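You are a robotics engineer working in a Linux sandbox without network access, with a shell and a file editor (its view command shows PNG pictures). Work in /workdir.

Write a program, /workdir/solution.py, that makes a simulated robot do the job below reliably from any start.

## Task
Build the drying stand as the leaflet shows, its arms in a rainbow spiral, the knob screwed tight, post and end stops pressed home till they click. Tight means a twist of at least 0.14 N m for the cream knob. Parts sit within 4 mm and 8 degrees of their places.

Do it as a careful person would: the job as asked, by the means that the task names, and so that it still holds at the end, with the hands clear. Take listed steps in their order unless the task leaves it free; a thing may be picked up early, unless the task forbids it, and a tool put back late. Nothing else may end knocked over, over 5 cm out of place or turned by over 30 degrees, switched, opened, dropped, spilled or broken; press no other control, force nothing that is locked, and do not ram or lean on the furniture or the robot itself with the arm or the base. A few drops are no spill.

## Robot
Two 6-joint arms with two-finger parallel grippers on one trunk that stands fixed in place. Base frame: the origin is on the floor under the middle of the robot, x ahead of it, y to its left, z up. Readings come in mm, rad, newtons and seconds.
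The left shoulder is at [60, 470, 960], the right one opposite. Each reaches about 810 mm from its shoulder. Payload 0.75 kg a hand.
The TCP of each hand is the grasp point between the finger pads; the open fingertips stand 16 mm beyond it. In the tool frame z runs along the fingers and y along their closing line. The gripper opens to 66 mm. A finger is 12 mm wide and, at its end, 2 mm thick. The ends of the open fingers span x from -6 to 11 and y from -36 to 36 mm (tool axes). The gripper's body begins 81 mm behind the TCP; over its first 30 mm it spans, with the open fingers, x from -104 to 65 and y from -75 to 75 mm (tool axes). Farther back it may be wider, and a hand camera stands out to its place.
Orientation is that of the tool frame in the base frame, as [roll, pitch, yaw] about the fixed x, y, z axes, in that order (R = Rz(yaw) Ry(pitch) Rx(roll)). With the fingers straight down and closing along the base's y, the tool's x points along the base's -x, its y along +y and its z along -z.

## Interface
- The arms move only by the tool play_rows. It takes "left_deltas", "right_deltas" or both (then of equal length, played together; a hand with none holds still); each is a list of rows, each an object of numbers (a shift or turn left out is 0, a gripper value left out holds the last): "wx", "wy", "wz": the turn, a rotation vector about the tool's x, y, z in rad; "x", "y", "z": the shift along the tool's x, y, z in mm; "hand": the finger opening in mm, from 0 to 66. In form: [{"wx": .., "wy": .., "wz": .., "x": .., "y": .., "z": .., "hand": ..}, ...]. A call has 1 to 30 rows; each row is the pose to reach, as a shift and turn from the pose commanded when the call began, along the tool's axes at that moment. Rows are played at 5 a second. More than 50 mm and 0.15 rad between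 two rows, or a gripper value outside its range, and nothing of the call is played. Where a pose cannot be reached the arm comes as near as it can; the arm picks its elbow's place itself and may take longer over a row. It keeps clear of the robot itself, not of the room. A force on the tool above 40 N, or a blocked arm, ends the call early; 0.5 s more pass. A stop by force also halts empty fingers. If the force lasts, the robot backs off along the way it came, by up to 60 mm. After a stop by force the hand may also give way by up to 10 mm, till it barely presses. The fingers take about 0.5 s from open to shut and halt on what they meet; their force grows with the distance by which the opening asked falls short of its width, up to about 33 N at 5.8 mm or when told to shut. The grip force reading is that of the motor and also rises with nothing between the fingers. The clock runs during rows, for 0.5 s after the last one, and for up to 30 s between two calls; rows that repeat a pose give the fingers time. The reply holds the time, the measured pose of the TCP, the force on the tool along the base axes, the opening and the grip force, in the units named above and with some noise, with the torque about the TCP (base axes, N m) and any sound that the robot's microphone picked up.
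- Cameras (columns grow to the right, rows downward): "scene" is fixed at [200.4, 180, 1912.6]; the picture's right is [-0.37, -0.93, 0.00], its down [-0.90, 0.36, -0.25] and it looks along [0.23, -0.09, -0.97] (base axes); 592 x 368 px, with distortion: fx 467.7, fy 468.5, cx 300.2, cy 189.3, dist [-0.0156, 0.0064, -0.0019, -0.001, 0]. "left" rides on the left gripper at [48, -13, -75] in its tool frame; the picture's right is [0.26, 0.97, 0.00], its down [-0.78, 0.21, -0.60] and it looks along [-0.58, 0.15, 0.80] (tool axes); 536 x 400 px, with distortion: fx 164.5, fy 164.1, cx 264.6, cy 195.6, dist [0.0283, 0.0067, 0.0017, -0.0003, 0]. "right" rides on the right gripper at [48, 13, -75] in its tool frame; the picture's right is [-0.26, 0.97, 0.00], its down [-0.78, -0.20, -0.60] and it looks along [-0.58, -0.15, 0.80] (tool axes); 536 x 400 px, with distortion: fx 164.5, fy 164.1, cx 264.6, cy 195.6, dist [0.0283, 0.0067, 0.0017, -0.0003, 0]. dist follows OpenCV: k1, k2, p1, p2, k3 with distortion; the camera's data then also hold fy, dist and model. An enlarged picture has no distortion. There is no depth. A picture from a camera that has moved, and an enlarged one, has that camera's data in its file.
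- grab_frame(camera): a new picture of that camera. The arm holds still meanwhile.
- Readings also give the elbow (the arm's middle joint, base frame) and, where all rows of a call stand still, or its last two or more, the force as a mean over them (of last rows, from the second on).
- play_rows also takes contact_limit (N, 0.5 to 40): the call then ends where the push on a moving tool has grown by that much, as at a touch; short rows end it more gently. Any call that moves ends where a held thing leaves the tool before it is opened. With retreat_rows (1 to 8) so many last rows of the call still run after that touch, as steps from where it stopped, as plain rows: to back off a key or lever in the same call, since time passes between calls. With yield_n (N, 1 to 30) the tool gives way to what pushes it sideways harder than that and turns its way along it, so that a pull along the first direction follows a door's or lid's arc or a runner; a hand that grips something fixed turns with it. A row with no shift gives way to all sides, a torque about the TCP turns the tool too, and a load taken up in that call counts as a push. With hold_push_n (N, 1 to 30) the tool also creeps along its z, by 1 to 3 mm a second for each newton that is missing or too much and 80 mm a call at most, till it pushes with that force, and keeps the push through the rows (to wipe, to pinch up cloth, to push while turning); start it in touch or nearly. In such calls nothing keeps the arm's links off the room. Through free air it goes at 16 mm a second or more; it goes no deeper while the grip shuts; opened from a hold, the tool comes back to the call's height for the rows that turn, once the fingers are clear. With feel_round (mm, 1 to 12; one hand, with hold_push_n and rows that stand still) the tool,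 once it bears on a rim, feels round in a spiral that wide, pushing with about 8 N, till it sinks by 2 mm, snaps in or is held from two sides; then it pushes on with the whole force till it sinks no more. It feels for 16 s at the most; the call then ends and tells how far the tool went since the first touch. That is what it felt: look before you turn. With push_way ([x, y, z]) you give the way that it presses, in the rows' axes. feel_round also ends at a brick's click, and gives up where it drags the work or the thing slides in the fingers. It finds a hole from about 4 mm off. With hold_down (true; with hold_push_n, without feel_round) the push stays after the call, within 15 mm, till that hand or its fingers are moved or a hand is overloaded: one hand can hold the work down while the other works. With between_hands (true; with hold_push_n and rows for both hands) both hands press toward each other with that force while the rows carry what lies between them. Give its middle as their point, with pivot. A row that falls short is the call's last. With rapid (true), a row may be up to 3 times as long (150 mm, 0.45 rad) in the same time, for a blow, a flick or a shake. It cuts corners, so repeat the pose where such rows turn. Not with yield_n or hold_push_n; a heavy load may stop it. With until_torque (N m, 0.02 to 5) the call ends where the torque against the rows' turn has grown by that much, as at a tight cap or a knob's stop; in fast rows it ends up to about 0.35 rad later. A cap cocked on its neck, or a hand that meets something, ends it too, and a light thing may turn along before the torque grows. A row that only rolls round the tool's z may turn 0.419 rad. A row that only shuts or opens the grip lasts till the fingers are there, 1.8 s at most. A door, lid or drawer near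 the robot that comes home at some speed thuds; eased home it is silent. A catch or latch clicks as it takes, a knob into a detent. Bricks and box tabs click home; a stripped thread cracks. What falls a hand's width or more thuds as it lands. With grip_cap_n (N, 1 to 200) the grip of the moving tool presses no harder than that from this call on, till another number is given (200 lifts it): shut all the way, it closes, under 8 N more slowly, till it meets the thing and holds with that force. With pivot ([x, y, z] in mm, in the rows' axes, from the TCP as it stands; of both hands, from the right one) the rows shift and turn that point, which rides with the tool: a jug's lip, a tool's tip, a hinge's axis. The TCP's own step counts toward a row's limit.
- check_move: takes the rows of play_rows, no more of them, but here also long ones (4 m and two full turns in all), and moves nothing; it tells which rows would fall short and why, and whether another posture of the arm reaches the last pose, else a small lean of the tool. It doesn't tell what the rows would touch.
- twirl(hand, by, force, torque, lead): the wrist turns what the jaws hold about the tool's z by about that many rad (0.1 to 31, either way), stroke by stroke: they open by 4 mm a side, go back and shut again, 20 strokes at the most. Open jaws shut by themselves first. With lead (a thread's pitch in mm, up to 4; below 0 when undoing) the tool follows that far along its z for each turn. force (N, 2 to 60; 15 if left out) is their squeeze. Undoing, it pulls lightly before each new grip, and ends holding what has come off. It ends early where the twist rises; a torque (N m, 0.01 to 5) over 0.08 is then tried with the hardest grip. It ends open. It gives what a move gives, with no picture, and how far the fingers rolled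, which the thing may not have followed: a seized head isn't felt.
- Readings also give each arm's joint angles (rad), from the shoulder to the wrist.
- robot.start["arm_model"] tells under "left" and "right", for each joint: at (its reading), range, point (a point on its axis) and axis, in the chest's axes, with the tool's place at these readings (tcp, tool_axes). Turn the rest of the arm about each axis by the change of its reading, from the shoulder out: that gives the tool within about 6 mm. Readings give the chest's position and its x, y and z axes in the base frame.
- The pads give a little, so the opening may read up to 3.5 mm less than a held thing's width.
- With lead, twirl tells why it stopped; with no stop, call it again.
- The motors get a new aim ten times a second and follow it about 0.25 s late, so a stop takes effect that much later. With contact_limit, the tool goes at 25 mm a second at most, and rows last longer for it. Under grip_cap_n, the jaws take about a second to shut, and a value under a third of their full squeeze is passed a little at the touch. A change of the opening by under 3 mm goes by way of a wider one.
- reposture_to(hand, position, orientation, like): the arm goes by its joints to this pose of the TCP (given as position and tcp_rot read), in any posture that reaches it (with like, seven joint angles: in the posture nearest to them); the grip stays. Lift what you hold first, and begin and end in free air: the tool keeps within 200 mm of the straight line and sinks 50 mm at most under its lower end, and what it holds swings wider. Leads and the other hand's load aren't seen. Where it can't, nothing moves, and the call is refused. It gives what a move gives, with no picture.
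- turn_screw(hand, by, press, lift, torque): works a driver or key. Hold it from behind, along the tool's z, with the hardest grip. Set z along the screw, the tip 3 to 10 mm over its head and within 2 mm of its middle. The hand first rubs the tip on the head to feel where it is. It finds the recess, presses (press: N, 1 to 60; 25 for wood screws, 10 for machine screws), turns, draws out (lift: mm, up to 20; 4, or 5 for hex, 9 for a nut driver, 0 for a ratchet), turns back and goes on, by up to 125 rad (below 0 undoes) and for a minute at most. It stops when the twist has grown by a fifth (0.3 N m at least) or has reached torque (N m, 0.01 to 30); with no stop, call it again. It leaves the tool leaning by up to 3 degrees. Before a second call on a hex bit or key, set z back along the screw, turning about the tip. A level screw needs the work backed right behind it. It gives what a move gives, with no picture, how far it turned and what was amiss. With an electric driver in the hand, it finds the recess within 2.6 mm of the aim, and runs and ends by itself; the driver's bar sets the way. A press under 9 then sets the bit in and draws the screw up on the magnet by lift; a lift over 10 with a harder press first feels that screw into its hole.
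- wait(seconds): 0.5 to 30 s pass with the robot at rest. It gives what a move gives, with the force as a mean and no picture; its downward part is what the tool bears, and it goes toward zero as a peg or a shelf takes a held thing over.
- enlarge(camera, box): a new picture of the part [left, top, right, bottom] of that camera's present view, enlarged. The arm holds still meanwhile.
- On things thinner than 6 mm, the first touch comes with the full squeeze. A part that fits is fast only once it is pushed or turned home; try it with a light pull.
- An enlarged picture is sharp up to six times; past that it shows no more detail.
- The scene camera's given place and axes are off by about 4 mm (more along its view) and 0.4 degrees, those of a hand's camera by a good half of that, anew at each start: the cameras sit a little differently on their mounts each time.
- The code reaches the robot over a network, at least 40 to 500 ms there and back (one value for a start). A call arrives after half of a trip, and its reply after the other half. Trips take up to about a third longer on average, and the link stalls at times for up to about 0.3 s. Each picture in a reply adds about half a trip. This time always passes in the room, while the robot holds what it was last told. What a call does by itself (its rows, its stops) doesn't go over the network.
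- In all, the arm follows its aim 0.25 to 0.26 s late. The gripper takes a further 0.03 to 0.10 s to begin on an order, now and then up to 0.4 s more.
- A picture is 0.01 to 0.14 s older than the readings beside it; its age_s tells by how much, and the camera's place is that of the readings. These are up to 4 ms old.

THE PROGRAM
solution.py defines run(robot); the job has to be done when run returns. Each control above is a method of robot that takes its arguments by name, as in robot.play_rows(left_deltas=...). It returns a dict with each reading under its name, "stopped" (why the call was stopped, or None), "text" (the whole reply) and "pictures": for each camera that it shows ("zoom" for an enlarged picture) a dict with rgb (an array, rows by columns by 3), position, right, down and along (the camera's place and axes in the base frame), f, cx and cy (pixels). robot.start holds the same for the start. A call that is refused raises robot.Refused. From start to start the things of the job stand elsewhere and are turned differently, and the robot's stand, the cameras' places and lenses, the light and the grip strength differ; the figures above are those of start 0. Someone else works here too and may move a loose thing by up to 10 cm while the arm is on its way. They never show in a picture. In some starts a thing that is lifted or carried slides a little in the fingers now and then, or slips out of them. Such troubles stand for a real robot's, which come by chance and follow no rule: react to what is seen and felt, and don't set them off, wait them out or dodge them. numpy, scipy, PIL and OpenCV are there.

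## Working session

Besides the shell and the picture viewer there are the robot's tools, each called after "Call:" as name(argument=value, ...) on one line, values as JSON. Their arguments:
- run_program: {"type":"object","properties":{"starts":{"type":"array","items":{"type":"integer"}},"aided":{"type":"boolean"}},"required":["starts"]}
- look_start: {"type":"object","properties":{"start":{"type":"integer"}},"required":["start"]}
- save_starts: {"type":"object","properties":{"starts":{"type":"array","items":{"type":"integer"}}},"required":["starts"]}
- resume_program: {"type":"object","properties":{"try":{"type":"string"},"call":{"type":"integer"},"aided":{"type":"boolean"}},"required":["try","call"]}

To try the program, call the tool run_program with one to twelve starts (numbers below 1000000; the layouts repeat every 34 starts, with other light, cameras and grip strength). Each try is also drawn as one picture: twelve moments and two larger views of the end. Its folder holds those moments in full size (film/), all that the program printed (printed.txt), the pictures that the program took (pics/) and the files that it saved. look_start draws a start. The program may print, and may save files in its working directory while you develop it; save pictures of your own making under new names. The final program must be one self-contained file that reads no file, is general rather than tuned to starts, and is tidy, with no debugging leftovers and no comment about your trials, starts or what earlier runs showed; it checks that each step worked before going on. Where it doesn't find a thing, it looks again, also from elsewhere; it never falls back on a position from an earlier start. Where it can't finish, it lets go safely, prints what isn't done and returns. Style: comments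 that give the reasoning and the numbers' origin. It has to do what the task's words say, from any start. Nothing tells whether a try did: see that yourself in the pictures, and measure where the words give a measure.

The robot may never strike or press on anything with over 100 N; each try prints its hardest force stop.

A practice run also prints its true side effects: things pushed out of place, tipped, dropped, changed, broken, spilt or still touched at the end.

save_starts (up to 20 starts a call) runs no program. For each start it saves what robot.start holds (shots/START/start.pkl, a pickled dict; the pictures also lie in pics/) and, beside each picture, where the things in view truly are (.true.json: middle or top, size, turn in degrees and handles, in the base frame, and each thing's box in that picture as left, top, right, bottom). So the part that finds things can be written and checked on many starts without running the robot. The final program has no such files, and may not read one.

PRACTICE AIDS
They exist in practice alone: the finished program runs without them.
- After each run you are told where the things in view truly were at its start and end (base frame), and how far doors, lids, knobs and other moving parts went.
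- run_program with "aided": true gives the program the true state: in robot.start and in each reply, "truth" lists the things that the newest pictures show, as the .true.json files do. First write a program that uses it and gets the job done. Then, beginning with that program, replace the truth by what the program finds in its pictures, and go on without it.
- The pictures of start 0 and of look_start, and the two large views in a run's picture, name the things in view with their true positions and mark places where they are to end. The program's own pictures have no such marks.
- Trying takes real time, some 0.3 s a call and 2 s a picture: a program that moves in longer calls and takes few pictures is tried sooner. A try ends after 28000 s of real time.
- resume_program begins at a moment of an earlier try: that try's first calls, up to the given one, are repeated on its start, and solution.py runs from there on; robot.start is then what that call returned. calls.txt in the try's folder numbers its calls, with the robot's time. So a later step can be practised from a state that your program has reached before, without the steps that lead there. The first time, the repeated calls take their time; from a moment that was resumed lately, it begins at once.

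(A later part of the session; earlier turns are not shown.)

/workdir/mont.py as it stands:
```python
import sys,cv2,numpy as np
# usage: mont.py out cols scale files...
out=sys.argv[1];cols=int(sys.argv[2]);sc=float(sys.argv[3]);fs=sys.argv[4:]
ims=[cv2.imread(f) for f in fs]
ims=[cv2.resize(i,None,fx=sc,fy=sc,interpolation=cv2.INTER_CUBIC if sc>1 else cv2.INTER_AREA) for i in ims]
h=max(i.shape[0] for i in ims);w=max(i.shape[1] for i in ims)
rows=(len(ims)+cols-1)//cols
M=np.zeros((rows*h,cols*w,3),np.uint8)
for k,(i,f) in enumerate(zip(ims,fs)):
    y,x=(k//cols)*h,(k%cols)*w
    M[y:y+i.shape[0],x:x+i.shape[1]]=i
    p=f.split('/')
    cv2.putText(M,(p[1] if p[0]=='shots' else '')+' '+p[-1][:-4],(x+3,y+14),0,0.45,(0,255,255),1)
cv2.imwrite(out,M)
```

```bash
mkdir -p /workdir/dev; cd /workdir/dev; cat > kin.py <<'E'
import numpy as np, cv2, time
from scipy.spatial.transform import Rotation as Rot
def Rx(a): c,s=np.cos(a),np.sin(a); return np.array([[1,0,0],[0,c,-s],[0,s,c]])
def Ry(a): c,s=np.cos(a),np.sin(a); return np.array([[c,0,s],[0,1,0],[-s,0,c]])
def Rz(a): c,s=np.cos(a),np.sin(a); return np.array([[c,-s,0],[s,c,0],[0,0,1]])
def TT(R=None,p=(0,0,0)):
    T=np.eye(4)
    if R is not None: T[:3,:3]=R
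    T[:3,3]=p; return T
def inv(T): return TT(T[:3,:3].T,-T[:3,:3].T@T[:3,3])
SH={'left':np.array([60,470,960.]),'right':np.array([60,-470,960.])}
SG={'left':np.array([-1,1,1,-1,1,-1.]),'right':np.ones(6)}
R0=np.array([[0,0,1],[0,1,0],[-1,0,0.]])
LT=199.8
def fk(side,q):
    R=Rz(q[0])@Ry(q[1]); p=SH[side]+R@[60,0,300]
    R=R@Ry(q[2]-np.pi/2); p=p+R@[300,0,0]
    R=R@Rx(q[3])@Ry(q[4])@Rx(q[5])
    return TT(R@R0,p+R@[LT,0,0])
LU=np.hypot(60,300); AU=np.arctan2(60,300)
def ik(side,T,near=None):
    w=T[:3,3]-LT*T[:3,2]-SH[side]
    q1=np.arctan2(w[1],w[0]); r=np.hypot(w[0],w[1]); d=np.linalg.norm(w)
    if d>LU+300: return None
    a=np.arccos((LU**2+d*d-300**2)/(2*LU*d)); b=np.arccos((LU**2+300**2-d*d)/(2*LU*300))
    q2=np.arctan2(r,w[2])-a-AU; q3=np.pi-b+AU
    M=(Rz(q1)@Ry(q2+q3-np.pi/2)).T@T[:3,:3]@R0.T
    best=None
    for s in (1,-1):
        q5=s*np.arccos(np.clip(M[0,0],-1,1)); q4=np.arctan2(s*M[1,0],-s*M[2,0]); q6=np.arctan2(s*M[0,1],s*M[0,2])
        q=np.array([q1,q2,q3,q4,q5,q6])
        if near is None: return q
        if best is None or abs(q[3]-near[3])<abs(best[3]-near[3]): best=q
    return best
def qread(r,side): return np.array(r[side+'_joint angles'])[[0,1,3,4,5,6]]*SG[side]
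def Tread(r,side): return TT(Rot.from_euler('xyz',r[side+'_tcp_rot']).as_matrix(),r[side+'_position'])
def pose(p,az,tilt,roll=0):
    return TT(Rz(az)@Ry(np.pi/2-tilt)@Rx(roll)@R0,p)
def like(side,q):
    q=q*SG[side]; return [float(v) for v in (q[0],q[1],0,q[2],q[3],q[4],q[5])]
def goto(robot,side,T,near=None):
    q=ik(side,T,near)
    return robot.reposture_to(hand=side,position=[float(v) for v in T[:3,3]],orientation=[float(v) for v in Rot.from_matrix(T[:3,:3]).as_euler('xyz')],like=like(side,q))
def radial(side,p): return np.arctan2(p[1]-SH[side][1],p[0]-SH[side][0])
def proj(pic,P):
    d=np.atleast_2d(P)-pic['position']; x=d@pic['right']/(d@pic['along']); y=d@pic['down']/(d@pic['along'])
    if 'dist' in pic:
        k=pic['dist']; r2=x*x+y*y; g=1+k[0]*r2+k[1]*r2*r2
        x,y=x*g+2*k[2]*x*y+k[3]*(r2+2*x*x),y*g+k[2]*(r2+2*y*y)+2*k[3]*x*y
    return np.c_[x*pic['f']+pic['cx'],y*pic.get('fy',pic['f'])+pic['cy']]
E
python3 - <<'E'
from kin import *
import pickle
np.set_printoptions(precision=4,suppress=True)
for s in range(6):
    d=pickle.load(open(f'../shots/{s}/start.pkl','rb'))
    for side in SH:
        m=d['arm_model'][side]
        q=np.array(m['at'])[[0,1,3,4,5,6]]*SG[side]
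        T=fk(side,q); Tr=Tread(d,side)
        p=d['pictures'][side]; C=TT(np.c_[p['right'],p['down'],p['along']],p['position'])
        X=inv(T)@C
        print(s,side,T[:3,3]-Tr[:3,3],T[:3,3]-m['tcp']-[0,0,960],abs(ik(side,T)-q).max().round(6),X[:3,3],Rot.from_matrix(X[:3,:3]).as_rotvec(),p['cx'],p['cy'],p['dist'])
E
cd /workdir; cat > solution.py <<'E'
import sys,os,pickle
print(os.getcwd())
sys.path.insert(0,'/workdir/dev')
from kin import *
def run(robot):
    print('ok')
E
```

```text
0 left [ 0.1788 -0.3024 -0.2581] [ 0.1788 -0.4024 -0.1581] 0.0 [ 47.1509 -11.4861 -73.2056] [-0.5434 -0.4173  1.2632] 264.6 195.6 [ 0.0283  0.0067  0.0017 -0.0003  0.    ]
0 right [ 0.4098 -0.3471 -0.2042] [ 0.3098 -0.2471 -0.1042] 0.0 [ 48.7362  12.5702 -75.5969] [-0.4479 -0.581   1.7598] 264.6 195.6 [ 0.0283  0.0067  0.0017 -0.0003  0.    ]
1 left [ 0.4464 -0.321  -0.1499] [ 0.2464 -0.321  -0.1499] 0.0 [ 48.295  -11.9317 -74.0709] [-0.543  -0.418   1.2626] 264.6 195.6 [ 0.0283  0.0067  0.0017 -0.0003  0.    ]
1 right [ 0.1374  0.279  -0.0888] [ 0.2374  0.279  -0.1888] 0.0 [ 47.93    11.8271 -75.4115] [-0.4473 -0.5823  1.759 ] 264.6 195.6 [ 0.0283  0.0067  0.0017 -0.0003  0.    ]
2 left [ 0.1151 -0.3414 -0.0353] [ 0.2151 -0.3414 -0.1353] 0.0 [ 48.1902 -11.8136 -74.0854] [-0.5445 -0.4178  1.2623] 264.6 195.6 [ 0.0283  0.0067  0.0017 -0.0003  0.    ]
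2 right [ 0.1787  0.4749 -0.0595] [ 0.1787  0.3749 -0.2595] 0.0 [ 47.8874  11.843  -75.5225] [-0.4488 -0.5821  1.7592] 264.6 195.6 [ 0.0283  0.0067  0.0017 -0.0003  0.    ]
3 left [ 0.2369 -0.1709 -0.1936] [ 0.2369 -0.3709 -0.0936] 0.0 [ 48.4586 -12.7605 -73.8883] [-0.5449 -0.4186  1.2616] 264.6 195.6 [ 0.0283  0.0067  0.0017 -0.0003  0.    ]
3 right [ 0.0575  0.2581 -0.2448] [ 0.2575  0.3581 -0.1448] 0.0 [ 47.3164  12.5348 -75.5687] [-0.449  -0.5832  1.7581] 264.6 195.6 [ 0.0283  0.0067  0.0017 -0.0003  0.    ]
4 left [ 0.2185 -0.1662 -0.0489] [ 0.3185 -0.1662 -0.0489] 0.0 [ 47.7386 -11.5835 -73.3906] [-0.5448 -0.4196  1.2641] 264.6 195.6 [ 0.0283  0.0067  0.0017 -0.0003  0.    ]
4 right [ 0.2615  0.2377 -0.4064] [ 0.1615  0.3377 -0.2064] 0.0 [ 48.5073  11.8884 -75.5581] [-0.4491 -0.5834  1.7609] 264.6 195.6 [ 0.0283  0.0067  0.0017 -0.0003  0.    ]
5 left [ 0.2064 -0.5408 -0.2469] [ 0.1064 -0.3408 -0.2469] 0.0 [ 48.6875 -12.7496 -73.7069] [-0.5452 -0.4195  1.2633] 264.6 195.6 [ 0.0283  0.0067  0.0017 -0.0003  0.    ]
5 right [ 0.2377  0.0109 -0.2201] [ 0.2377  0.2109 -0.1201] 0.0 [ 47.3142  12.4956 -75.5924] [-0.4499 -0.5838  1.7599] 264.6 195.6 [ 0.0283  0.0067  0.0017 -0.0003  0.    ]
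```

Call:
run_program(starts=[0], aided=true)

```text
start 0: the program ran to its end; ended at 0 s after 0 calls; force stops 0; side effects: none; picture: runs/005_start0/film.png
truly, at the start (base frame, mm): cream stand foot middle [545.0, 40.0, 756.0], turned -90.0 degrees; white drip dish middle [549.0, 419.0, 745.0], turned 91.0 degrees; white sleeve middle [566.0, 222.0, 766.0], turned -96.0 degrees; red stand arm middle [445.0, -230.0, 747.0], turned -90.0 degrees; orange stand arm middle [371.0, 400.0, 747.0], turned 90.0 degrees; yellow stand arm middle [510.0, -230.0, 747.0], turned -90.0 degrees; green stand arm middle [458.0, 178.0, 747.0], turned -179.0 degrees; blue stand arm middle [374.0, -164.0, 747.0], turned -86.0 degrees; purple stand arm middle [445.0, 310.0, 747.0], turned 90.0 degrees; steel collar middle [581.0, -85.0, 740.0], turned -52.0 degrees; steel post middle [380.0, 33.0, 755.0], turned 176.0 degrees; white end stop middle [585.0, -160.0, 746.0], turned -90.0 degrees; white end stop middle [585.0, -210.0, 746.0], turned -90.0 degrees; white end stop middle [585.0, -260.0, 746.0], turned -90.0 degrees; white end stop middle [645.0, -160.0, 746.0], turned -90.0 degrees; white end stop middle [645.0, -210.0, 746.0], turned -90.0 degrees
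truly, at the end (base frame, mm): cream stand foot middle [545.0, 40.0, 756.0], turned -90.0 degrees; white drip dish middle [549.0, 419.0, 745.0], turned 91.0 degrees; white sleeve middle [566.0, 222.0, 766.0], turned -96.0 degrees; red stand arm middle [445.0, -230.0, 747.0], turned -90.0 degrees; orange stand arm middle [371.0, 400.0, 747.0], turned 90.0 degrees; yellow stand arm middle [510.0, -230.0, 747.0], turned -90.0 degrees; green stand arm middle [458.0, 178.0, 747.0], turned -179.0 degrees; blue stand arm middle [374.0, -164.0, 747.0], turned -86.0 degrees; purple stand arm middle [445.0, 310.0, 747.0], turned 90.0 degrees; steel collar middle [581.0, -85.0, 740.0], turned -52.0 degrees; steel post middle [380.0, 33.0, 755.0], turned 176.0 degrees; white end stop middle [585.0, -160.0, 746.0], turned -90.0 degrees; white end stop middle [585.0, -210.0, 746.0], turned -90.0 degrees; white end stop middle [585.0, -260.0, 746.0], turned -90.0 degrees; white end stop middle [645.0, -160.0, 746.0], turned -90.0 degrees; white end stop middle [645.0, -210.0, 746.0], turned -90.0 degrees
/workdir/runs/005_start0
ok
```

```bash
cd /workdir; cat >> dev/kin.py <<'E'
def zoom(robot,side,P,rad,full=None):
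    """enlarge round the point P"""
    full=full or robot.grab_frame(camera=side)['pictures'][side]
    H,W=full['rgb'].shape[:2]
    u=proj(full,P)[0]; d=np.linalg.norm(np.array(P)-full['position'])
    h=max(rad*full['f']/d,H/12); w=h*W/H
    b=[int(np.clip(u[0]-w,0,W-2*w)),int(np.clip(u[1]-h,0,H-2*h))]; b+=[int(b[0]+2*w),int(b[1]+2*h)]
    return robot.enlarge(camera=side,box=b)['pictures']['zoom']
E
cat > solution.py <<'E'
import sys,os,pickle
sys.path.insert(0,'/workdir/dev')
from kin import *
np.set_printoptions(precision=3,suppress=True)
def run(robot):
    log=[]
    def g(side,p,az,tilt,roll=0,hand=None):
        T=pose(p,radial(side,p) if az is None else az,np.radians(tilt),roll)
        try: r=goto(robot,side,T)
        except Exception as e: print('refused',p,e); return
        if hand is not None: r=robot.play_rows(**{side+'_deltas':[{'hand':hand}]})
        else: r=robot.wait(seconds=.5)
        print(side,p,tilt,Tread(r,side)[:3,3]-T[:3,3],qread(r,side)-ik(side,T),r['stopped'])
        f=robot.grab_frame(camera=side)['pictures'][side]
        log.append((side,T,r,f))
        return f
    f=g('left',[400,450,950],None,0)
    sc=robot.grab_frame(camera='scene')['pictures']['scene']
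    for P in ([545,40,756],[549,419,745],[566,222,766],[445,-230,747],[581,-85,740],[380,33,755],[380,-30,755],[380,100,755],[615,-210,746],[640,-330,746]):
        zoom(robot,'scene',P,20,sc)
    f=g('right',[480,-250,800],np.radians(20),30)
    zoom(robot,'right',[510,-177,747],50,f);zoom(robot,'right',[510,-289,747],50,f);zoom(robot,'right',[585,-210,747],50,f)
    f=g('right',[560,-330,800],np.radians(0),35)
    zoom(robot,'right',[650,-360,747],60,f)
    f=g('right',[400,-290,810],np.radians(0),45)
    zoom(robot,'right',[445,-289,747],30,f);zoom(robot,'right',[445,-177,747],30,f);zoom(robot,'right',[510,-230,747],70,f)
    f=g('right',[400,-290,850],np.radians(0),0,hand=0)
    f=g('right',[400,-290,850],np.radians(0),0,hand=14)
    f=g('right',[400,-290,850],np.radians(0),0,hand=32)
    f=g('right',[400,-290,850],np.radians(0),0,hand=66)
    f=g('right',[380,-80,820],np.radians(70),20)
    zoom(robot,'right',[380,-55,755],40,f)
    f=g('right',[380,-80,900],np.radians(0),0)
    f=g('left',[380,170,1000],np.radians(-90),70)
    zoom(robot,'left',[380,-80,1000],130,f)
    f=g('right',[380,-80,900],np.radians(90),0)
    f=robot.grab_frame(camera='left')['pictures']['left']
    zoom(robot,'left',[380,-80,1000],130,f)
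    f=g('right',[400,-450,950],None,0)
    f=g('left',[380,180,810],np.radians(-70),30)
    zoom(robot,'left',[380,130,755],30,f)
    f=g('left',[480,110,840],None,30)
    zoom(robot,'left',[545,40,776],40,f);zoom(robot,'left',[545,40,746],100,f)
    f=g('left',[480,420,810],None,30)
    zoom(robot,'left',[549,419,745],80,f)
    f=g('left',[500,250,830],None,30)
    zoom(robot,'left',[566,222,766],50,f)
    pickle.dump(log,open('log.pkl','wb'))
E
```

```text
(no output)
```

Call:
run_program(starts=[0], aided=true)

```text
start 0: the program ran to its end; ended at 52 s after 78 calls; force stops 0; side effects: none; picture: runs/006_start0/film.png
truly, at the start (base frame, mm): cream stand foot middle [545.0, 40.0, 756.0], turned -90.0 degrees; white drip dish middle [549.0, 419.0, 745.0], turned 91.0 degrees; white sleeve middle [566.0, 222.0, 766.0], turned -96.0 degrees; red stand arm middle [445.0, -230.0, 747.0], turned -90.0 degrees; orange stand arm middle [371.0, 400.0, 747.0], turned 90.0 degrees; yellow stand arm middle [510.0, -230.0, 747.0], turned -90.0 degrees; green stand arm middle [458.0, 178.0, 747.0], turned -179.0 degrees; blue stand arm middle [374.0, -164.0, 747.0], turned -86.0 degrees; purple stand arm middle [445.0, 310.0, 747.0], turned 90.0 degrees; steel collar middle [581.0, -85.0, 740.0], turned -52.0 degrees; steel post middle [380.0, 33.0, 755.0], turned 176.0 degrees; white end stop middle [585.0, -160.0, 746.0], turned -90.0 degrees; white end stop middle [585.0, -210.0, 746.0], turned -90.0 degrees; white end stop middle [585.0, -260.0, 746.0], turned -90.0 degrees; white end stop middle [645.0, -160.0, 746.0], turned -90.0 degrees; white end stop middle [645.0, -210.0, 746.0], turned -90.0 degrees
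truly, at the end (base frame, mm): cream stand foot middle [545.0, 40.0, 756.0], turned -90.0 degrees; white drip dish middle [549.0, 419.0, 745.0], turned 91.0 degrees; white sleeve middle [566.0, 222.0, 766.0], turned -96.0 degrees; red stand arm middle [445.0, -230.0, 747.0], turned -90.0 degrees; orange stand arm middle [371.0, 400.0, 747.0], turned 90.0 degrees; yellow stand arm middle [510.0, -230.0, 747.0], turned -90.0 degrees; green stand arm middle [458.0, 178.0, 747.0], turned -179.0 degrees; blue stand arm middle [374.0, -164.0, 747.0], turned -86.0 degrees; purple stand arm middle [445.0, 310.0, 747.0], turned 90.0 degrees; steel collar middle [581.0, -85.0, 740.0], turned -52.0 degrees; steel post middle [380.0, 33.0, 755.0], turned 176.0 degrees; white end stop middle [585.0, -160.0, 746.0], turned -90.0 degrees; white end stop middle [585.0, -210.0, 746.0], turned -90.0 degrees; white end stop middle [585.0, -260.0, 746.0], turned -90.0 degrees; white end stop middle [645.0, -160.0, 746.0], turned -90.0 degrees; white end stop middle [645.0, -210.0, 746.0], turned -90.0 degrees
left [400, 450, 950] 0 [-1.3 -1.2 -7.6] [-0.006  0.023 -0.     0.002  0.001 -0.009] None
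right [480, -250, 800] 30 [-1.4 -2.5 -3.9] [-0.001  0.008 -0.    -0.004  0.005 -0.002] None
right [560, -330, 800] 35 [-6.6 -2.1 -8.8] [ 0.001  0.009  0.012  0.012  0.002 -0.015] None
right [400, -290, 810] 45 [-1.9 -3.8 -8.5] [-0.005  0.023 -0.005  0.01  -0.004 -0.008] None
right [400, -290, 850] 0 [ -6.9  -1.5 -12.1] [ 0.005  0.026  0.01   0.002 -0.003 -0.002] None
right [400, -290, 850] 0 [ -6.8  -1.8 -11.8] [ 0.003  0.026  0.01   0.002 -0.001 -0.005] None
right [400, -290, 850] 0 [ -6.1  -1.8 -11.6] [ 0.003  0.024  0.01   0.    -0.001 -0.004] None
right [400, -290, 850] 0 [ -6.2  -1.5 -11.3] [ 0.003  0.024  0.01   0.002 -0.001 -0.004] None
right [380, -80, 820] 20 [-3.6 -6.8 -8.4] [-0.003  0.01   0.011 -0.008  0.009  0.012] None
right [380, -80, 900] 0 [-0.5 -5.3 -9.4] [-0.008  0.011  0.016  0.003 -0.004 -0.008] None
left [380, 170, 1000] 70 [ 1.2  2.7 -3.4] [ 0.007  0.006 -0.001  0.009  0.001 -0.006] None
right [380, -80, 900] 0 [ 0.3 -4.7 -9.4] [-0.006  0.014  0.009 -0.002 -0.001  0.005] None
right [400, -450, 950] 0 [-0.9  1.4 -8.2] [ 0.006  0.025 -0.002 -0.003  0.001 -0.003] None
left [380, 180, 810] 30 [-0.2  1.8 -2.9] [ 0.004  0.007  0.001 -0.013 -0.     0.019] None
left [480, 110, 840] 30 [ -3.8   7.1 -10.5] [ 0.006  0.01   0.016 -0.     0.001  0.003] None
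left [480, 420, 810] 30 [ -4.2  -1.1 -11. ] [-0.006  0.028 -0.001  0.017 -0.002 -0.017] None
left [500, 250, 830] 30 [-6.3  3.6 -8.8] [0.001 0.011 0.01  0.002 0.008 0.002] None
```

```bash
cd /workdir; ls runs/006*/pics/*.png | xargs -n1 basename | tr '\n' ' '
```

```text
000_left.png 000_right.png 000_scene.png 003_left.png 004_scene.png 005_zoom.png 006_zoom.png 007_zoom.png 008_zoom.png 009_zoom.png 010_zoom.png 011_zoom.png 012_zoom.png 013_zoom.png 014_zoom.png 017_right.png 018_zoom.png 019_zoom.png 020_zoom.png 024_right.png 025_zoom.png 028_right.png 029_zoom.png 030_zoom.png 031_zoom.png 035_right.png 039_right.png 042_right.png 045_right.png 049_right.png 050_zoom.png 053_right.png 057_left.png 058_zoom.png 061_right.png 062_left.png 063_zoom.png 067_right.png 070_left.png 071_zoom.png 075_left.png 076_zoom.png 077_zoom.png 080_left.png 081_zoom.png 085_left.png 086_zoom.png 
```

```bash
cd /workdir/runs/006_start0/pics; python3 /workdir/mont.py /tmp/a.png 3 1 017_right.png 018_zoom.png 019_zoom.png 020_zoom.png 024_right.png 025_zoom.png 028_right.png 029_zoom.png 030_zoom.png 031_zoom.png 035_right.png 039_right.png;  python3 /workdir/mont.py /tmp/b.png 3 1 042_right.png 045_right.png 049_right.png 050_zoom.png 058_zoom.png 063_zoom.png 071_zoom.png 075_left.png 076_zoom.png 077_zoom.png 081_zoom.png 086_zoom.png
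```

```text
(no output)
```

View /tmp/a.png

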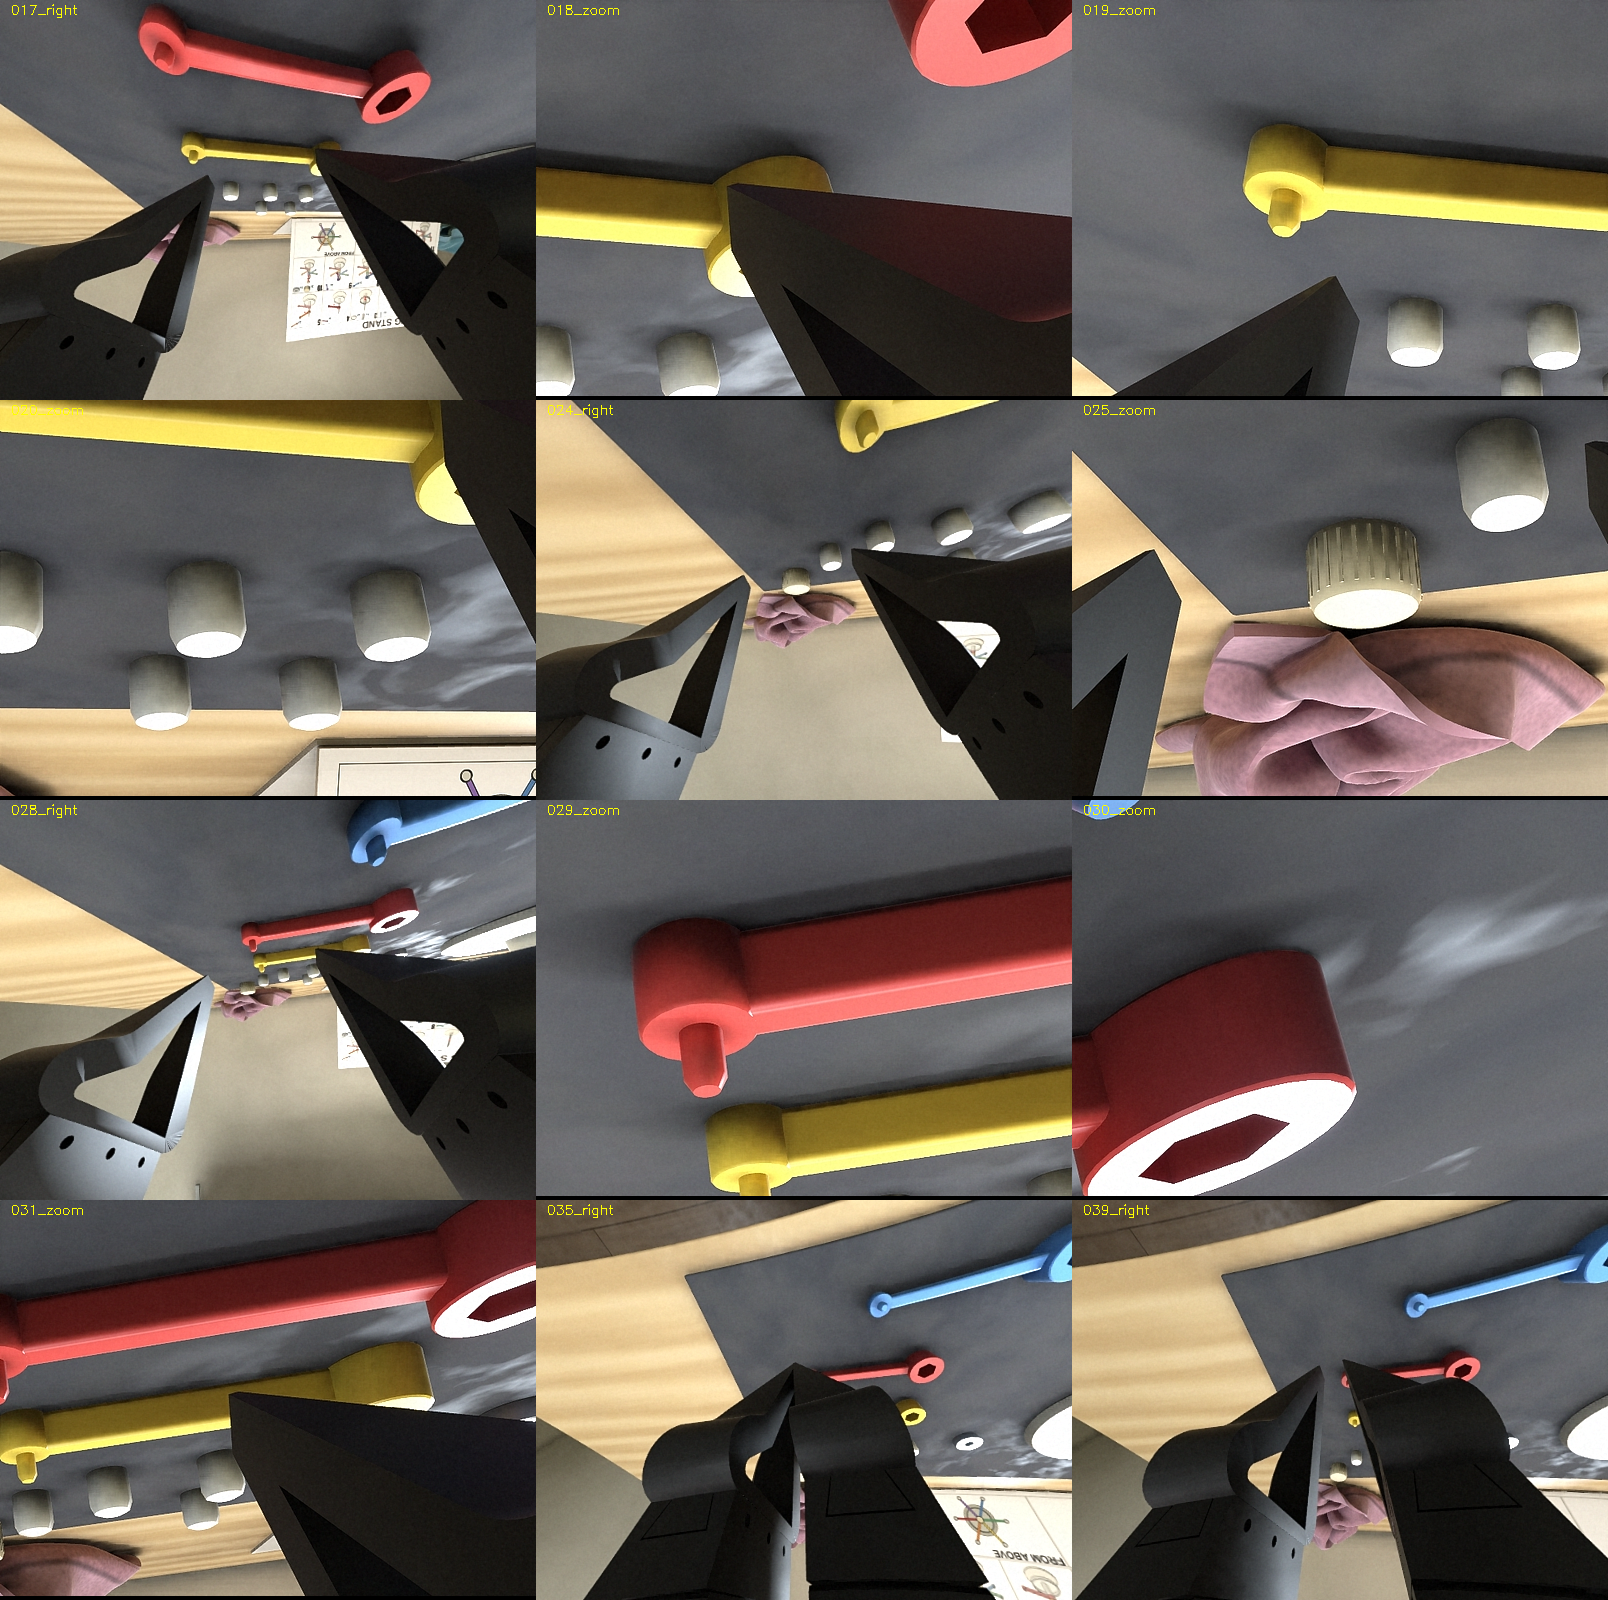

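View /tmp/b.png

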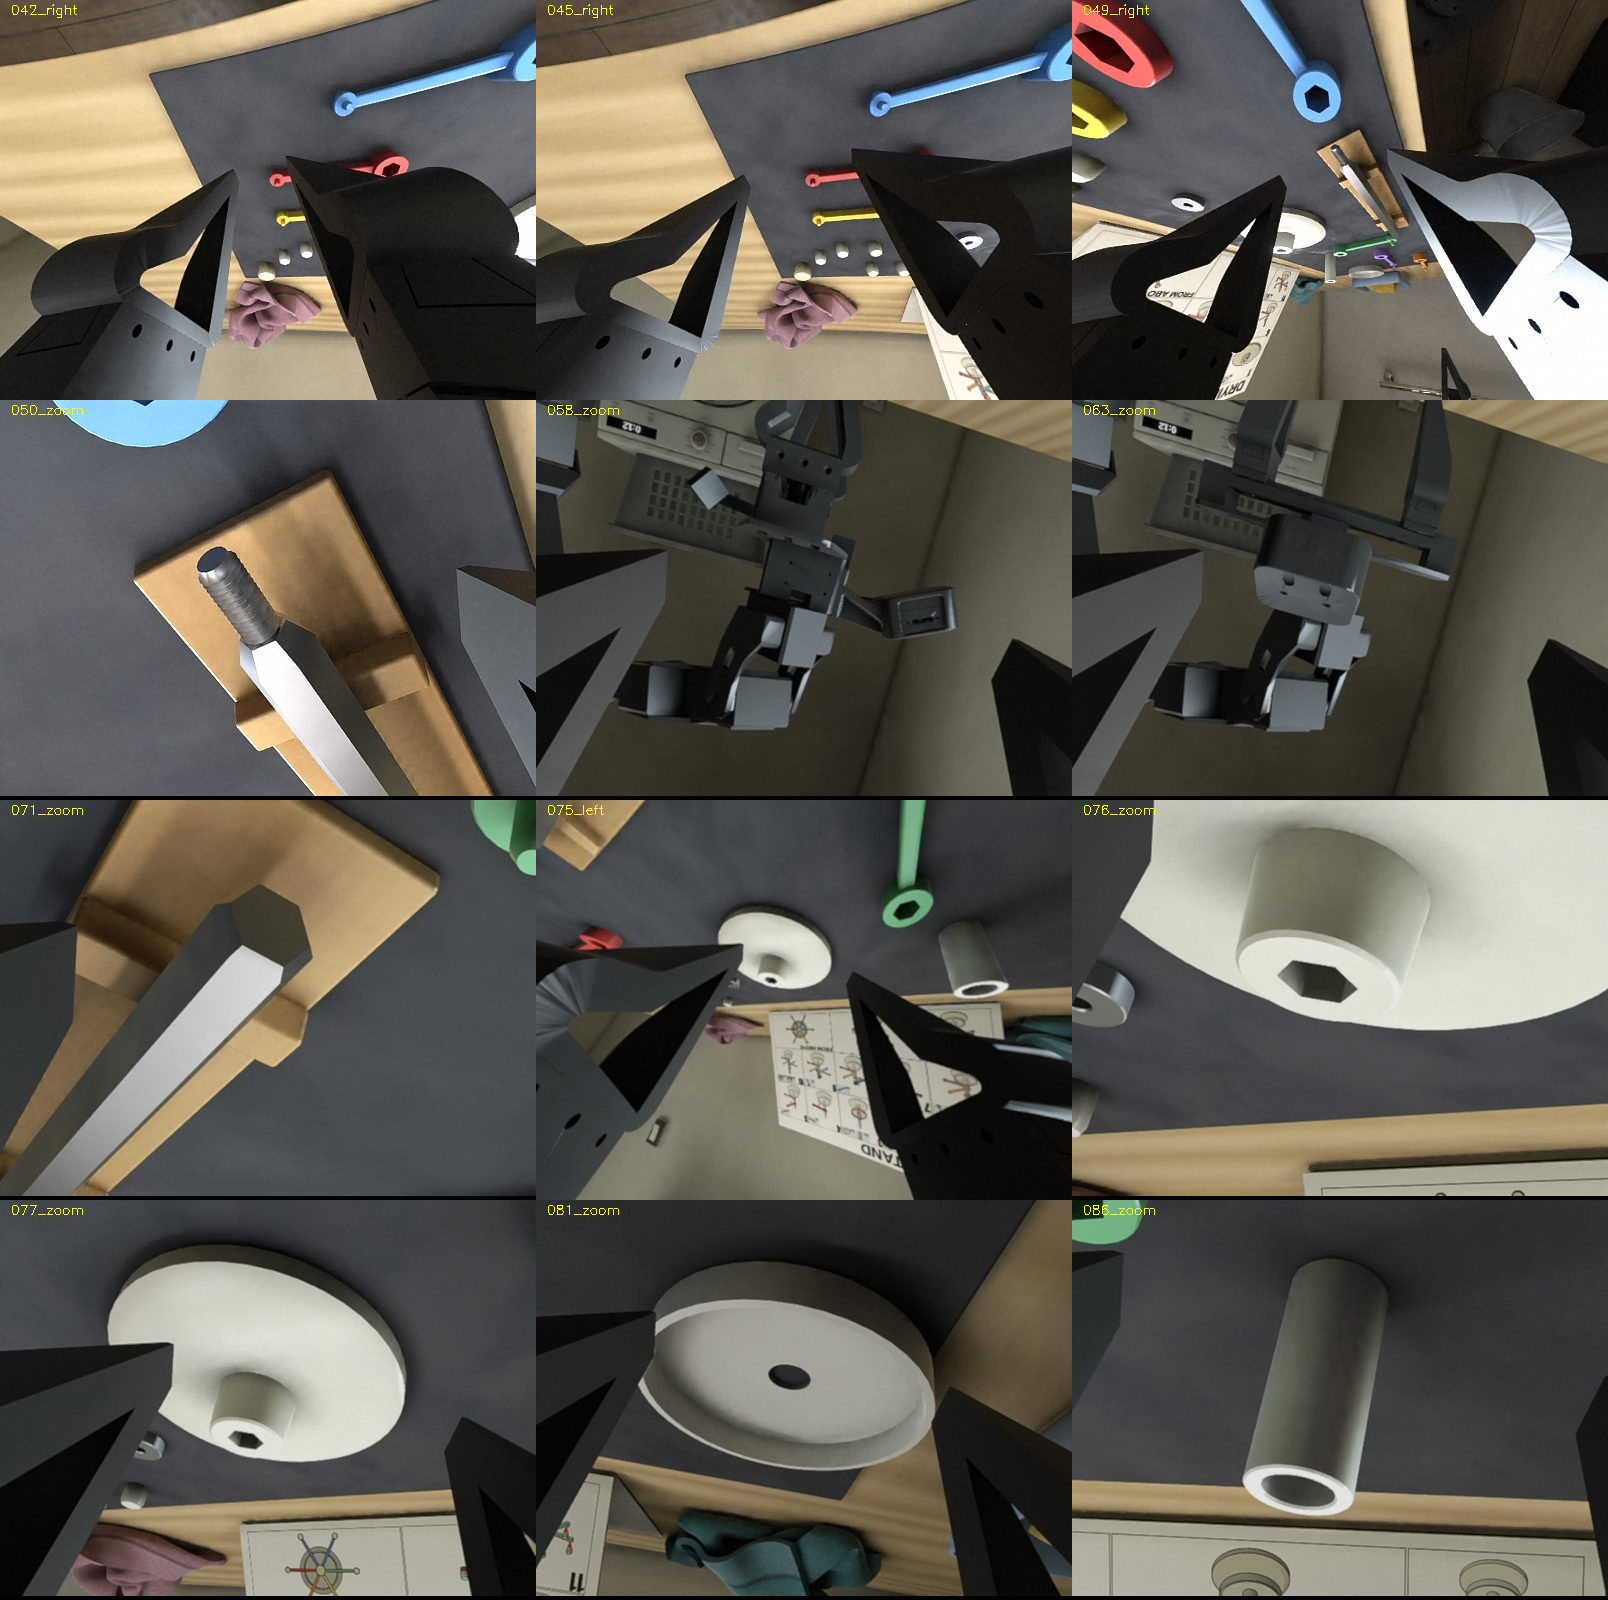

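```bash
cd /workdir/dev; cat > vis.py <<'E'
from kin import *
# ---------------------------------------------------------------- shapes
class Shape:
    def __init__(s):
        s.rows=[]; s.cones=[]; s.solids=[]
    def edge(s,p,t,n1,n2,hollow,tag):
        n=len(p); b=lambda v:np.broadcast_to(v,(n,3))
        s.rows.append(np.c_[p,b(t),b(n1),b(n2),np.full(n,float(hollow)),np.full(n,float(tag))])
    def line(s,a,b,n1,n2,hollow=False,step=1.5,tag=0):
        a,b=np.array(a,float),np.array(b,float); L=np.linalg.norm(b-a); n=max(int(L/step),2)
        s.edge(a+np.outer((np.arange(n)+.5)/n,b-a),(b-a)/L,n1,n2,hollow,tag)
    def lathe(s,prof,at=(0,0),skip=(),step=1.2,tag=0):
        """profile (r,z) runs from below outwards, up, and inwards; the first and last point only give normals"""
        prof=np.array(prof,float); d=np.diff(prof,axis=0); nr=np.c_[d[:,1],-d[:,0]]/np.linalg.norm(d,axis=1)[:,None]
        c=np.array([*at,0.])
        for i in range(1,len(prof)-1):
            if i in skip: continue
            r,z=prof[i]; n=int(np.clip(2*np.pi*r/step,16,160)); a=(np.arange(n)+.5)*2*np.pi/n
            u=np.c_[np.cos(a),np.sin(a),0*a]; Z=np.array([0,0,1.])
            s.edge(c+r*u+z*Z,np.c_[-u[:,1],u[:,0],0*a],nr[i-1,0]*u+nr[i-1,1]*Z,nr[i,0]*u+nr[i,1]*Z,d[i-1,0]*d[i,1]-d[i-1,1]*d[i,0]<0,tag)
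        for i in range(len(d)):
            if d[i,1]>0:
                if d[i,1]>1.4: s.cones.append((c,prof[i],prof[i+1],step,tag))
                s.solid(c,prof[i],prof[i+1],16)
        return s
    def solid(s,c,lo,hi,n,phase=0.):
        a=phase+np.arange(n)*2*np.pi/n; k=(hi[0]-lo[0])/(hi[1]-lo[1]); g=np.cos(np.pi/n) if n>6 else 1
        A=np.c_[np.cos(a),np.sin(a),np.full(n,-k*g)]; b=(lo[0]-k*lo[1])*g+A[:,:2]@c[:2]
        nn=np.linalg.norm(A,axis=1)
        s.solids.append((np.r_[A/nn[:,None],[[0,0,1],[0,0,-1]]],np.r_[b/nn-.15,hi[1]-.15,-lo[1]-.15]))
    def hexagon(s,prof,phase=0.,step=1.2,tag=0,sides=True):
        """as lathe, with r the distance of the flats; the first flat faces the angle phase"""
        prof=np.array(prof,float); d=np.diff(prof,axis=0); nr=np.c_[d[:,1],-d[:,0]]/np.linalg.norm(d,axis=1)[:,None]
        U=lambda a:np.array([np.cos(a),np.sin(a),0]); Z=np.array([0,0,1.])
        V=lambda i,a:prof[i,0]/np.cos(np.pi/6)*U(a)+prof[i,1]*Z
        N=lambda i,a:nr[i,0]*U(a)+nr[i,1]*Z
        for a in phase+np.arange(6)*np.pi/3:
            for i in range(1,len(prof)-1):
                s.line(V(i,a-np.pi/6),V(i,a+np.pi/6),N(i-1,a),N(i,a),step=step,tag=tag)
            for i in range(len(d)):
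                if d[i,1]>0: s.line(V(i,a+np.pi/6),V(i+1,a+np.pi/6),N(i,a),N(i,a+np.pi/3),step=step*(2 if d[i,1]>50 else 1),tag=tag)
        for i in range(len(d)):
            if d[i,1]>0: s.solid(np.zeros(3),prof[i],prof[i+1],6,phase)
        return s
    def box(s,lo,hi):
        s.solids.append((np.r_[np.eye(3),-np.eye(3)],np.r_[np.array(hi)-.15,-np.array(lo)-.15])); return s
    def done(s):
        s.rows=np.concatenate(s.rows) if s.rows else np.zeros((0,14)); return s
    def outline(s,eye):
        """points and tangents of the edges that face the eye (given in the shape's own frame)"""
        E=s.rows; v=eye-E[:,:3]; v/=np.linalg.norm(v,axis=1)[:,None]
        f1=(v*E[:,6:9]).sum(1); f2=(v*E[:,9:12]).sum(1)
        keep=np.where(E[:,12]>0,np.minimum(f1,f2)>.05,np.maximum(f1,f2)>.02)
        P,Tn,G=[E[keep,:3]],[E[keep,3:6]],[E[keep,13]]
        for c,lo,hi,step,tag in s.cones:
            e=eye-c; k=(hi[0]-lo[0])/(hi[1]-lo[1]); x=(lo[0]+k*(e[2]-lo[1]))/max(np.hypot(e[0],e[1]),1e-6)
            if abs(x)<.98:
                n=max(int((hi[1]-lo[1])/step),1); t=((np.arange(n)+.5)/n)[:,None]
                for a in np.arctan2(e[1],e[0])+np.array([-1,1])*np.arccos(x):
                    p0=c+[lo[0]*np.cos(a),lo[0]*np.sin(a),lo[1]]; p1=c+[hi[0]*np.cos(a),hi[0]*np.sin(a),hi[1]]
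                    P.append(p0+t*(p1-p0)); Tn.append(np.tile((p1-p0)/np.linalg.norm(p1-p0),(n,1))); G.append(np.full(n,tag))
        return np.concatenate(P),np.concatenate(Tn),np.concatenate(G)
    def hides(s,P,eye):
        out=np.zeros(len(P),bool)
        for A,b in s.solids:
            h=P@A.T-b; g=(A@eye-b)-h
            with np.errstate(all='ignore'): t=-h/g
            out|=np.maximum(np.where(g<0,t,-np.inf).max(1),0)<np.minimum(np.where(g>=0,t,np.inf).min(1),1)
        return out
def app(T,P): return P@T[:3,:3].T+T[:3,3]
def se3(v): return TT(Rot.from_rotvec(v[3:]).as_matrix(),v[:3])
def log6(T): return np.r_[T[:3,3],Rot.from_matrix(T[:3,:3]).as_rotvec()]
class View:
    def __init__(s,pic):
        s.rgb=pic['rgb']; s.H,s.W=s.rgb.shape[:2]
        s.f=np.array([pic['f'],pic.get('fy',pic['f'])]); s.c=np.array([pic['cx'],pic['cy']]); s.k=pic.get('dist')
        U,_,Vt=np.linalg.svd(np.c_[pic['right'],pic['down'],pic['along']])
        s.read=TT(U@Vt,pic['position']); s.C=s.read.copy(); s.cache={}; s.mask=None
    def px(s,Pc):
        xy=Pc[:,:2]/np.maximum(Pc[:,2:],1e-3)
        if s.k is not None:
            k=s.k; x,y=xy.T; r2=np.minimum(x*x+y*y,9); g=1+k[0]*r2+k[1]*r2*r2
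            xy=np.c_[x*g+2*k[2]*x*y+k[3]*(r2+2*x*x),y*g+k[2]*(r2+2*y*y)+2*k[3]*x*y]
        return xy*s.f+s.c
    def project(s,P): return s.px(app(inv(s.C),np.atleast_2d(P)))
    def smooth(s,sig):
        if sig not in s.cache: s.cache[sig]=cv2.GaussianBlur(s.rgb.astype(np.float32),(0,0),sig)
        return s.cache[sig]
def visible(view,shape,T,others=(),border=3):
    eye=view.C[:3,3]; e=app(inv(T),eye)
    P,Tn,G=shape.outline(e)
    X=inv(view.C)@T; Pc=app(X,P); u=view.px(Pc)
    ok=(Pc[:,2]>10)&(u[:,0]>border)&(u[:,0]<view.W-1-border)&(u[:,1]>border)&(u[:,1]<view.H-1-border)
    if view.mask is not None: ok[ok]=~view.mask[u[ok,1].astype(int),u[ok,0].astype(int)]
    P,Tn,G=P[ok],Tn[ok],G[ok]
    ok=~shape.hides(P,e)
    for sh,To in others:
        if ok.any(): ok[ok]=~sh.hides(app(inv(To)@T,P[ok]),app(inv(To),eye))
    P,Tn,G=P[ok],Tn[ok],G[ok]
    u=view.px(app(X,P)); t=view.px(app(X,P+.1*Tn))-u; t/=np.maximum(np.linalg.norm(t,axis=1)[:,None],1e-9)
    return P,u,np.c_[-t[:,1],t[:,0]],G
def find_edges(view,u,n,reach):
    """offset along n of the edge that is both strong and near, and its strength"""
    step=max(reach/12,.5); sig=float(np.clip(np.round(step*2)/2,.7,3)); m=int(np.ceil(reach/step))+2
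    o=np.arange(-m,m+1)*step; img=view.smooth(sig); t=np.c_[n[:,1],-n[:,0]]; prof=0
    for a in (-1.5*sig,0,1.5*sig):
        xy=(u[:,None]+o[None,:,None]*n[:,None]+a*t[:,None]).astype(np.float32)
        prof=prof+cv2.remap(img,xy[...,0],xy[...,1],cv2.INTER_LINEAR,borderMode=cv2.BORDER_REPLICATE)/3
    g=np.linalg.norm(prof[:,2:]-prof[:,:-2],axis=2)/(2*step)*(sig+.6)
    o=o[2:-2]; mid=g[:,1:-1]; peak=(mid>=g[:,:-2])&(mid>g[:,2:])
    sc=np.where(peak,mid**2/(mid**2+8**2)*np.exp(-.5*(o/(.6*reach))**2),0)
    i=sc.argmax(1); k=np.arange(len(u)); a,b,c=g[k,i],g[k,i+1],g[k,i+2]
    off=o[i]+step*np.clip(.5*(a-c)/np.minimum(a-2*b+c,-1e-6),-.5,.5)
    return off,np.where(sc[k,i]>0,b**2/(b**2+6**2),0)
def draw(view,items,scale=1,col=(255,0,255)):
    im=cv2.resize(view.rgb[...,::-1],None,fx=scale,fy=scale,interpolation=cv2.INTER_CUBIC).copy()
    for i,(sh,T) in enumerate(items):
        P,u,n,G=visible(view,sh,T,items[:i]+items[i+1:])
        for p in u: cv2.circle(im,tuple(np.round(((p+.5)*scale-.5)*8).astype(int)),6,col,-1,cv2.LINE_AA,3)
    return im
def load(path):
    import json
    d=json.load(open(path+'.json')); d={k:(np.array(v) if isinstance(v,list) else v) for k,v in d.items()}
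    d['rgb']=cv2.imread(path+'.png')[...,::-1].copy(); return View(d)
def grid(ims,cols,out):
    h=max(i.shape[0] for i in ims);w=max(i.shape[1] for i in ims)
    M=np.zeros(((len(ims)+cols-1)//cols*h,cols*w,3),np.uint8)
    for k,i in enumerate(ims): M[k//cols*h:k//cols*h+i.shape[0],k%cols*w:k%cols*w+i.shape[1]]=i
    cv2.imwrite(out,M)
E
cat > shapes0.py <<'E'
from vis import *
D=dict(fR=70,fe=8,fr1=62,fz1=12,bz=14,bR0=19,bR1=18,bc=1,fH=40,fhex=7.3,
 hR=16,hH=16,hc=.6,hhex=7.3,L=112,bw=4.5,bh=12,pR=10,pH=12,gR=3,gz=19.5,gr=1.8,gH=22,
 sR=9.5,sz=16,sr=7.8,sH=20, kR=17,kz=22,kr=15,kH=26, cR=15,cH=9,cr=4.5,cc=.6,
 vR=13,vH=60,vr=8.7,vc=.8, dR=57,dR0=55,dH=18,dr=54,dh=9,df=3,
 ph=7,p0=5.5,pz0=5,pz1=186,pz2=192,p2=4.2,tR=4,tz=212,tr=3,PL=214)
def make(name,D=D):
    g=type('o',(),D); s=Shape()
    if name=='foot':
        s.lathe([(0,0),(g.fR,0),(g.fR,g.fe),(g.bR0,g.bz),(g.bR1,g.fH-g.bc),(g.bR1-g.bc,g.fH),(0,g.fH)],skip=(3,))
        s.hexagon([(9,g.fH),(g.fhex,g.fH),(g.fhex,g.fH-5)],phase=np.pi/6,tag=1)
    if name=='arm':
        s.lathe([(0,0),(g.hR,0),(g.hR,g.hH-g.hc),(g.hR-g.hc,g.hH),(0,g.hH)],skip=(3,))
        s.hexagon([(9,g.hH),(g.hhex,g.hH),(g.hhex,0)],phase=np.pi/6,tag=1)
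        s.lathe([(0,0),(g.pR,0),(g.pR,g.pH),(g.gR,g.pH),(g.gR,g.gz),(g.gr,g.gH),(0,g.gH)],at=(g.L,0),skip=(4,))
        for k in (-1,1):
            s.line((17,k*g.bw,g.bh),(101,k*g.bw,g.bh),(0,k,0),(0,0,1),step=2)
            s.line((17,k*g.bw,0),(101,k*g.bw,0),(0,k,0),(0,0,-1),step=2)
        s.box((10,-g.bw,-.3),(106,g.bw,g.bh+.4))
    if name=='stop': s.lathe([(0,0),(g.sR,0),(g.sR,g.sz),(g.sr,g.sH),(0,g.sH)],skip=(2,))
    if name=='knob': s.lathe([(0,0),(g.kR,0),(g.kR,g.kz),(g.kr,g.kH),(0,g.kH)],skip=(2,))
    if name=='collar': s.lathe([(0,0),(g.cR,0),(g.cR,g.cH),(g.cr,g.cH),(g.cr,0)])
    if name=='sleeve': s.lathe([(0,0),(g.vR,0),(g.vR,g.vH-g.vc),(g.vR-g.vc,g.vH),(g.vr,g.vH),(g.vr,0)],skip=(3,))
    if name=='dish':
        s.lathe([(0,0),(g.dR0,0),(g.dR,g.dH),(g.dr,g.dH),(g.dr-2,g.df),(g.dh,g.df),(g.dh,0)],skip=(4,),step=2)
        s.solids=[]
    if name=='post':
        s.hexagon([(0,0),(g.p0,0),(g.ph,g.pz0),(g.ph,g.pz1),(g.p2,g.pz2),(0,g.pz2)],phase=np.pi/6)
        s.lathe([(g.tR,g.pz2),(g.tR,g.tz),(g.tr,g.PL),(0,g.PL)],skip=(1,))
    return s.done()
def truth_items(things):
    out={}
    for i,t in enumerate(things):
        n=t['name'].split()[-1]; c=np.array(t['centre']); R=Rz(np.radians(t['yaw'])); z=t['foot_top_z'][0]
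        key=t['name'].split()[0] if n=='arm' else n+(str(i) if n=='stop' else '')
        if n=='arm': out[key]=(n,TT(R,[*(c-R@[53,0,0])[:2],z]))
        elif n=='post': out[key]=(n,TT(Rx(np.pi/2),c+[0,107,0]))
        else: out[key]=(n,TT(R,[c[0],c[1],z]))
    return out
E
cat > t1.py <<'E'
from shapes0 import *
import json
it=truth_items(json.load(open('../shots/0/pics/000_scene.true.json'))['things'])
items=[(make(n),T) for n,T in it.values()]
ims=[]
for k in (5,6,7,8,9,11,12,13,14):
    v=load(f'../runs/006_start0/pics/{k:03d}_zoom')
    ims.append(draw(v,items,1))
grid(ims,3,'/tmp/a.png')
E
python3 t1.py
```

```text
(no output)
```

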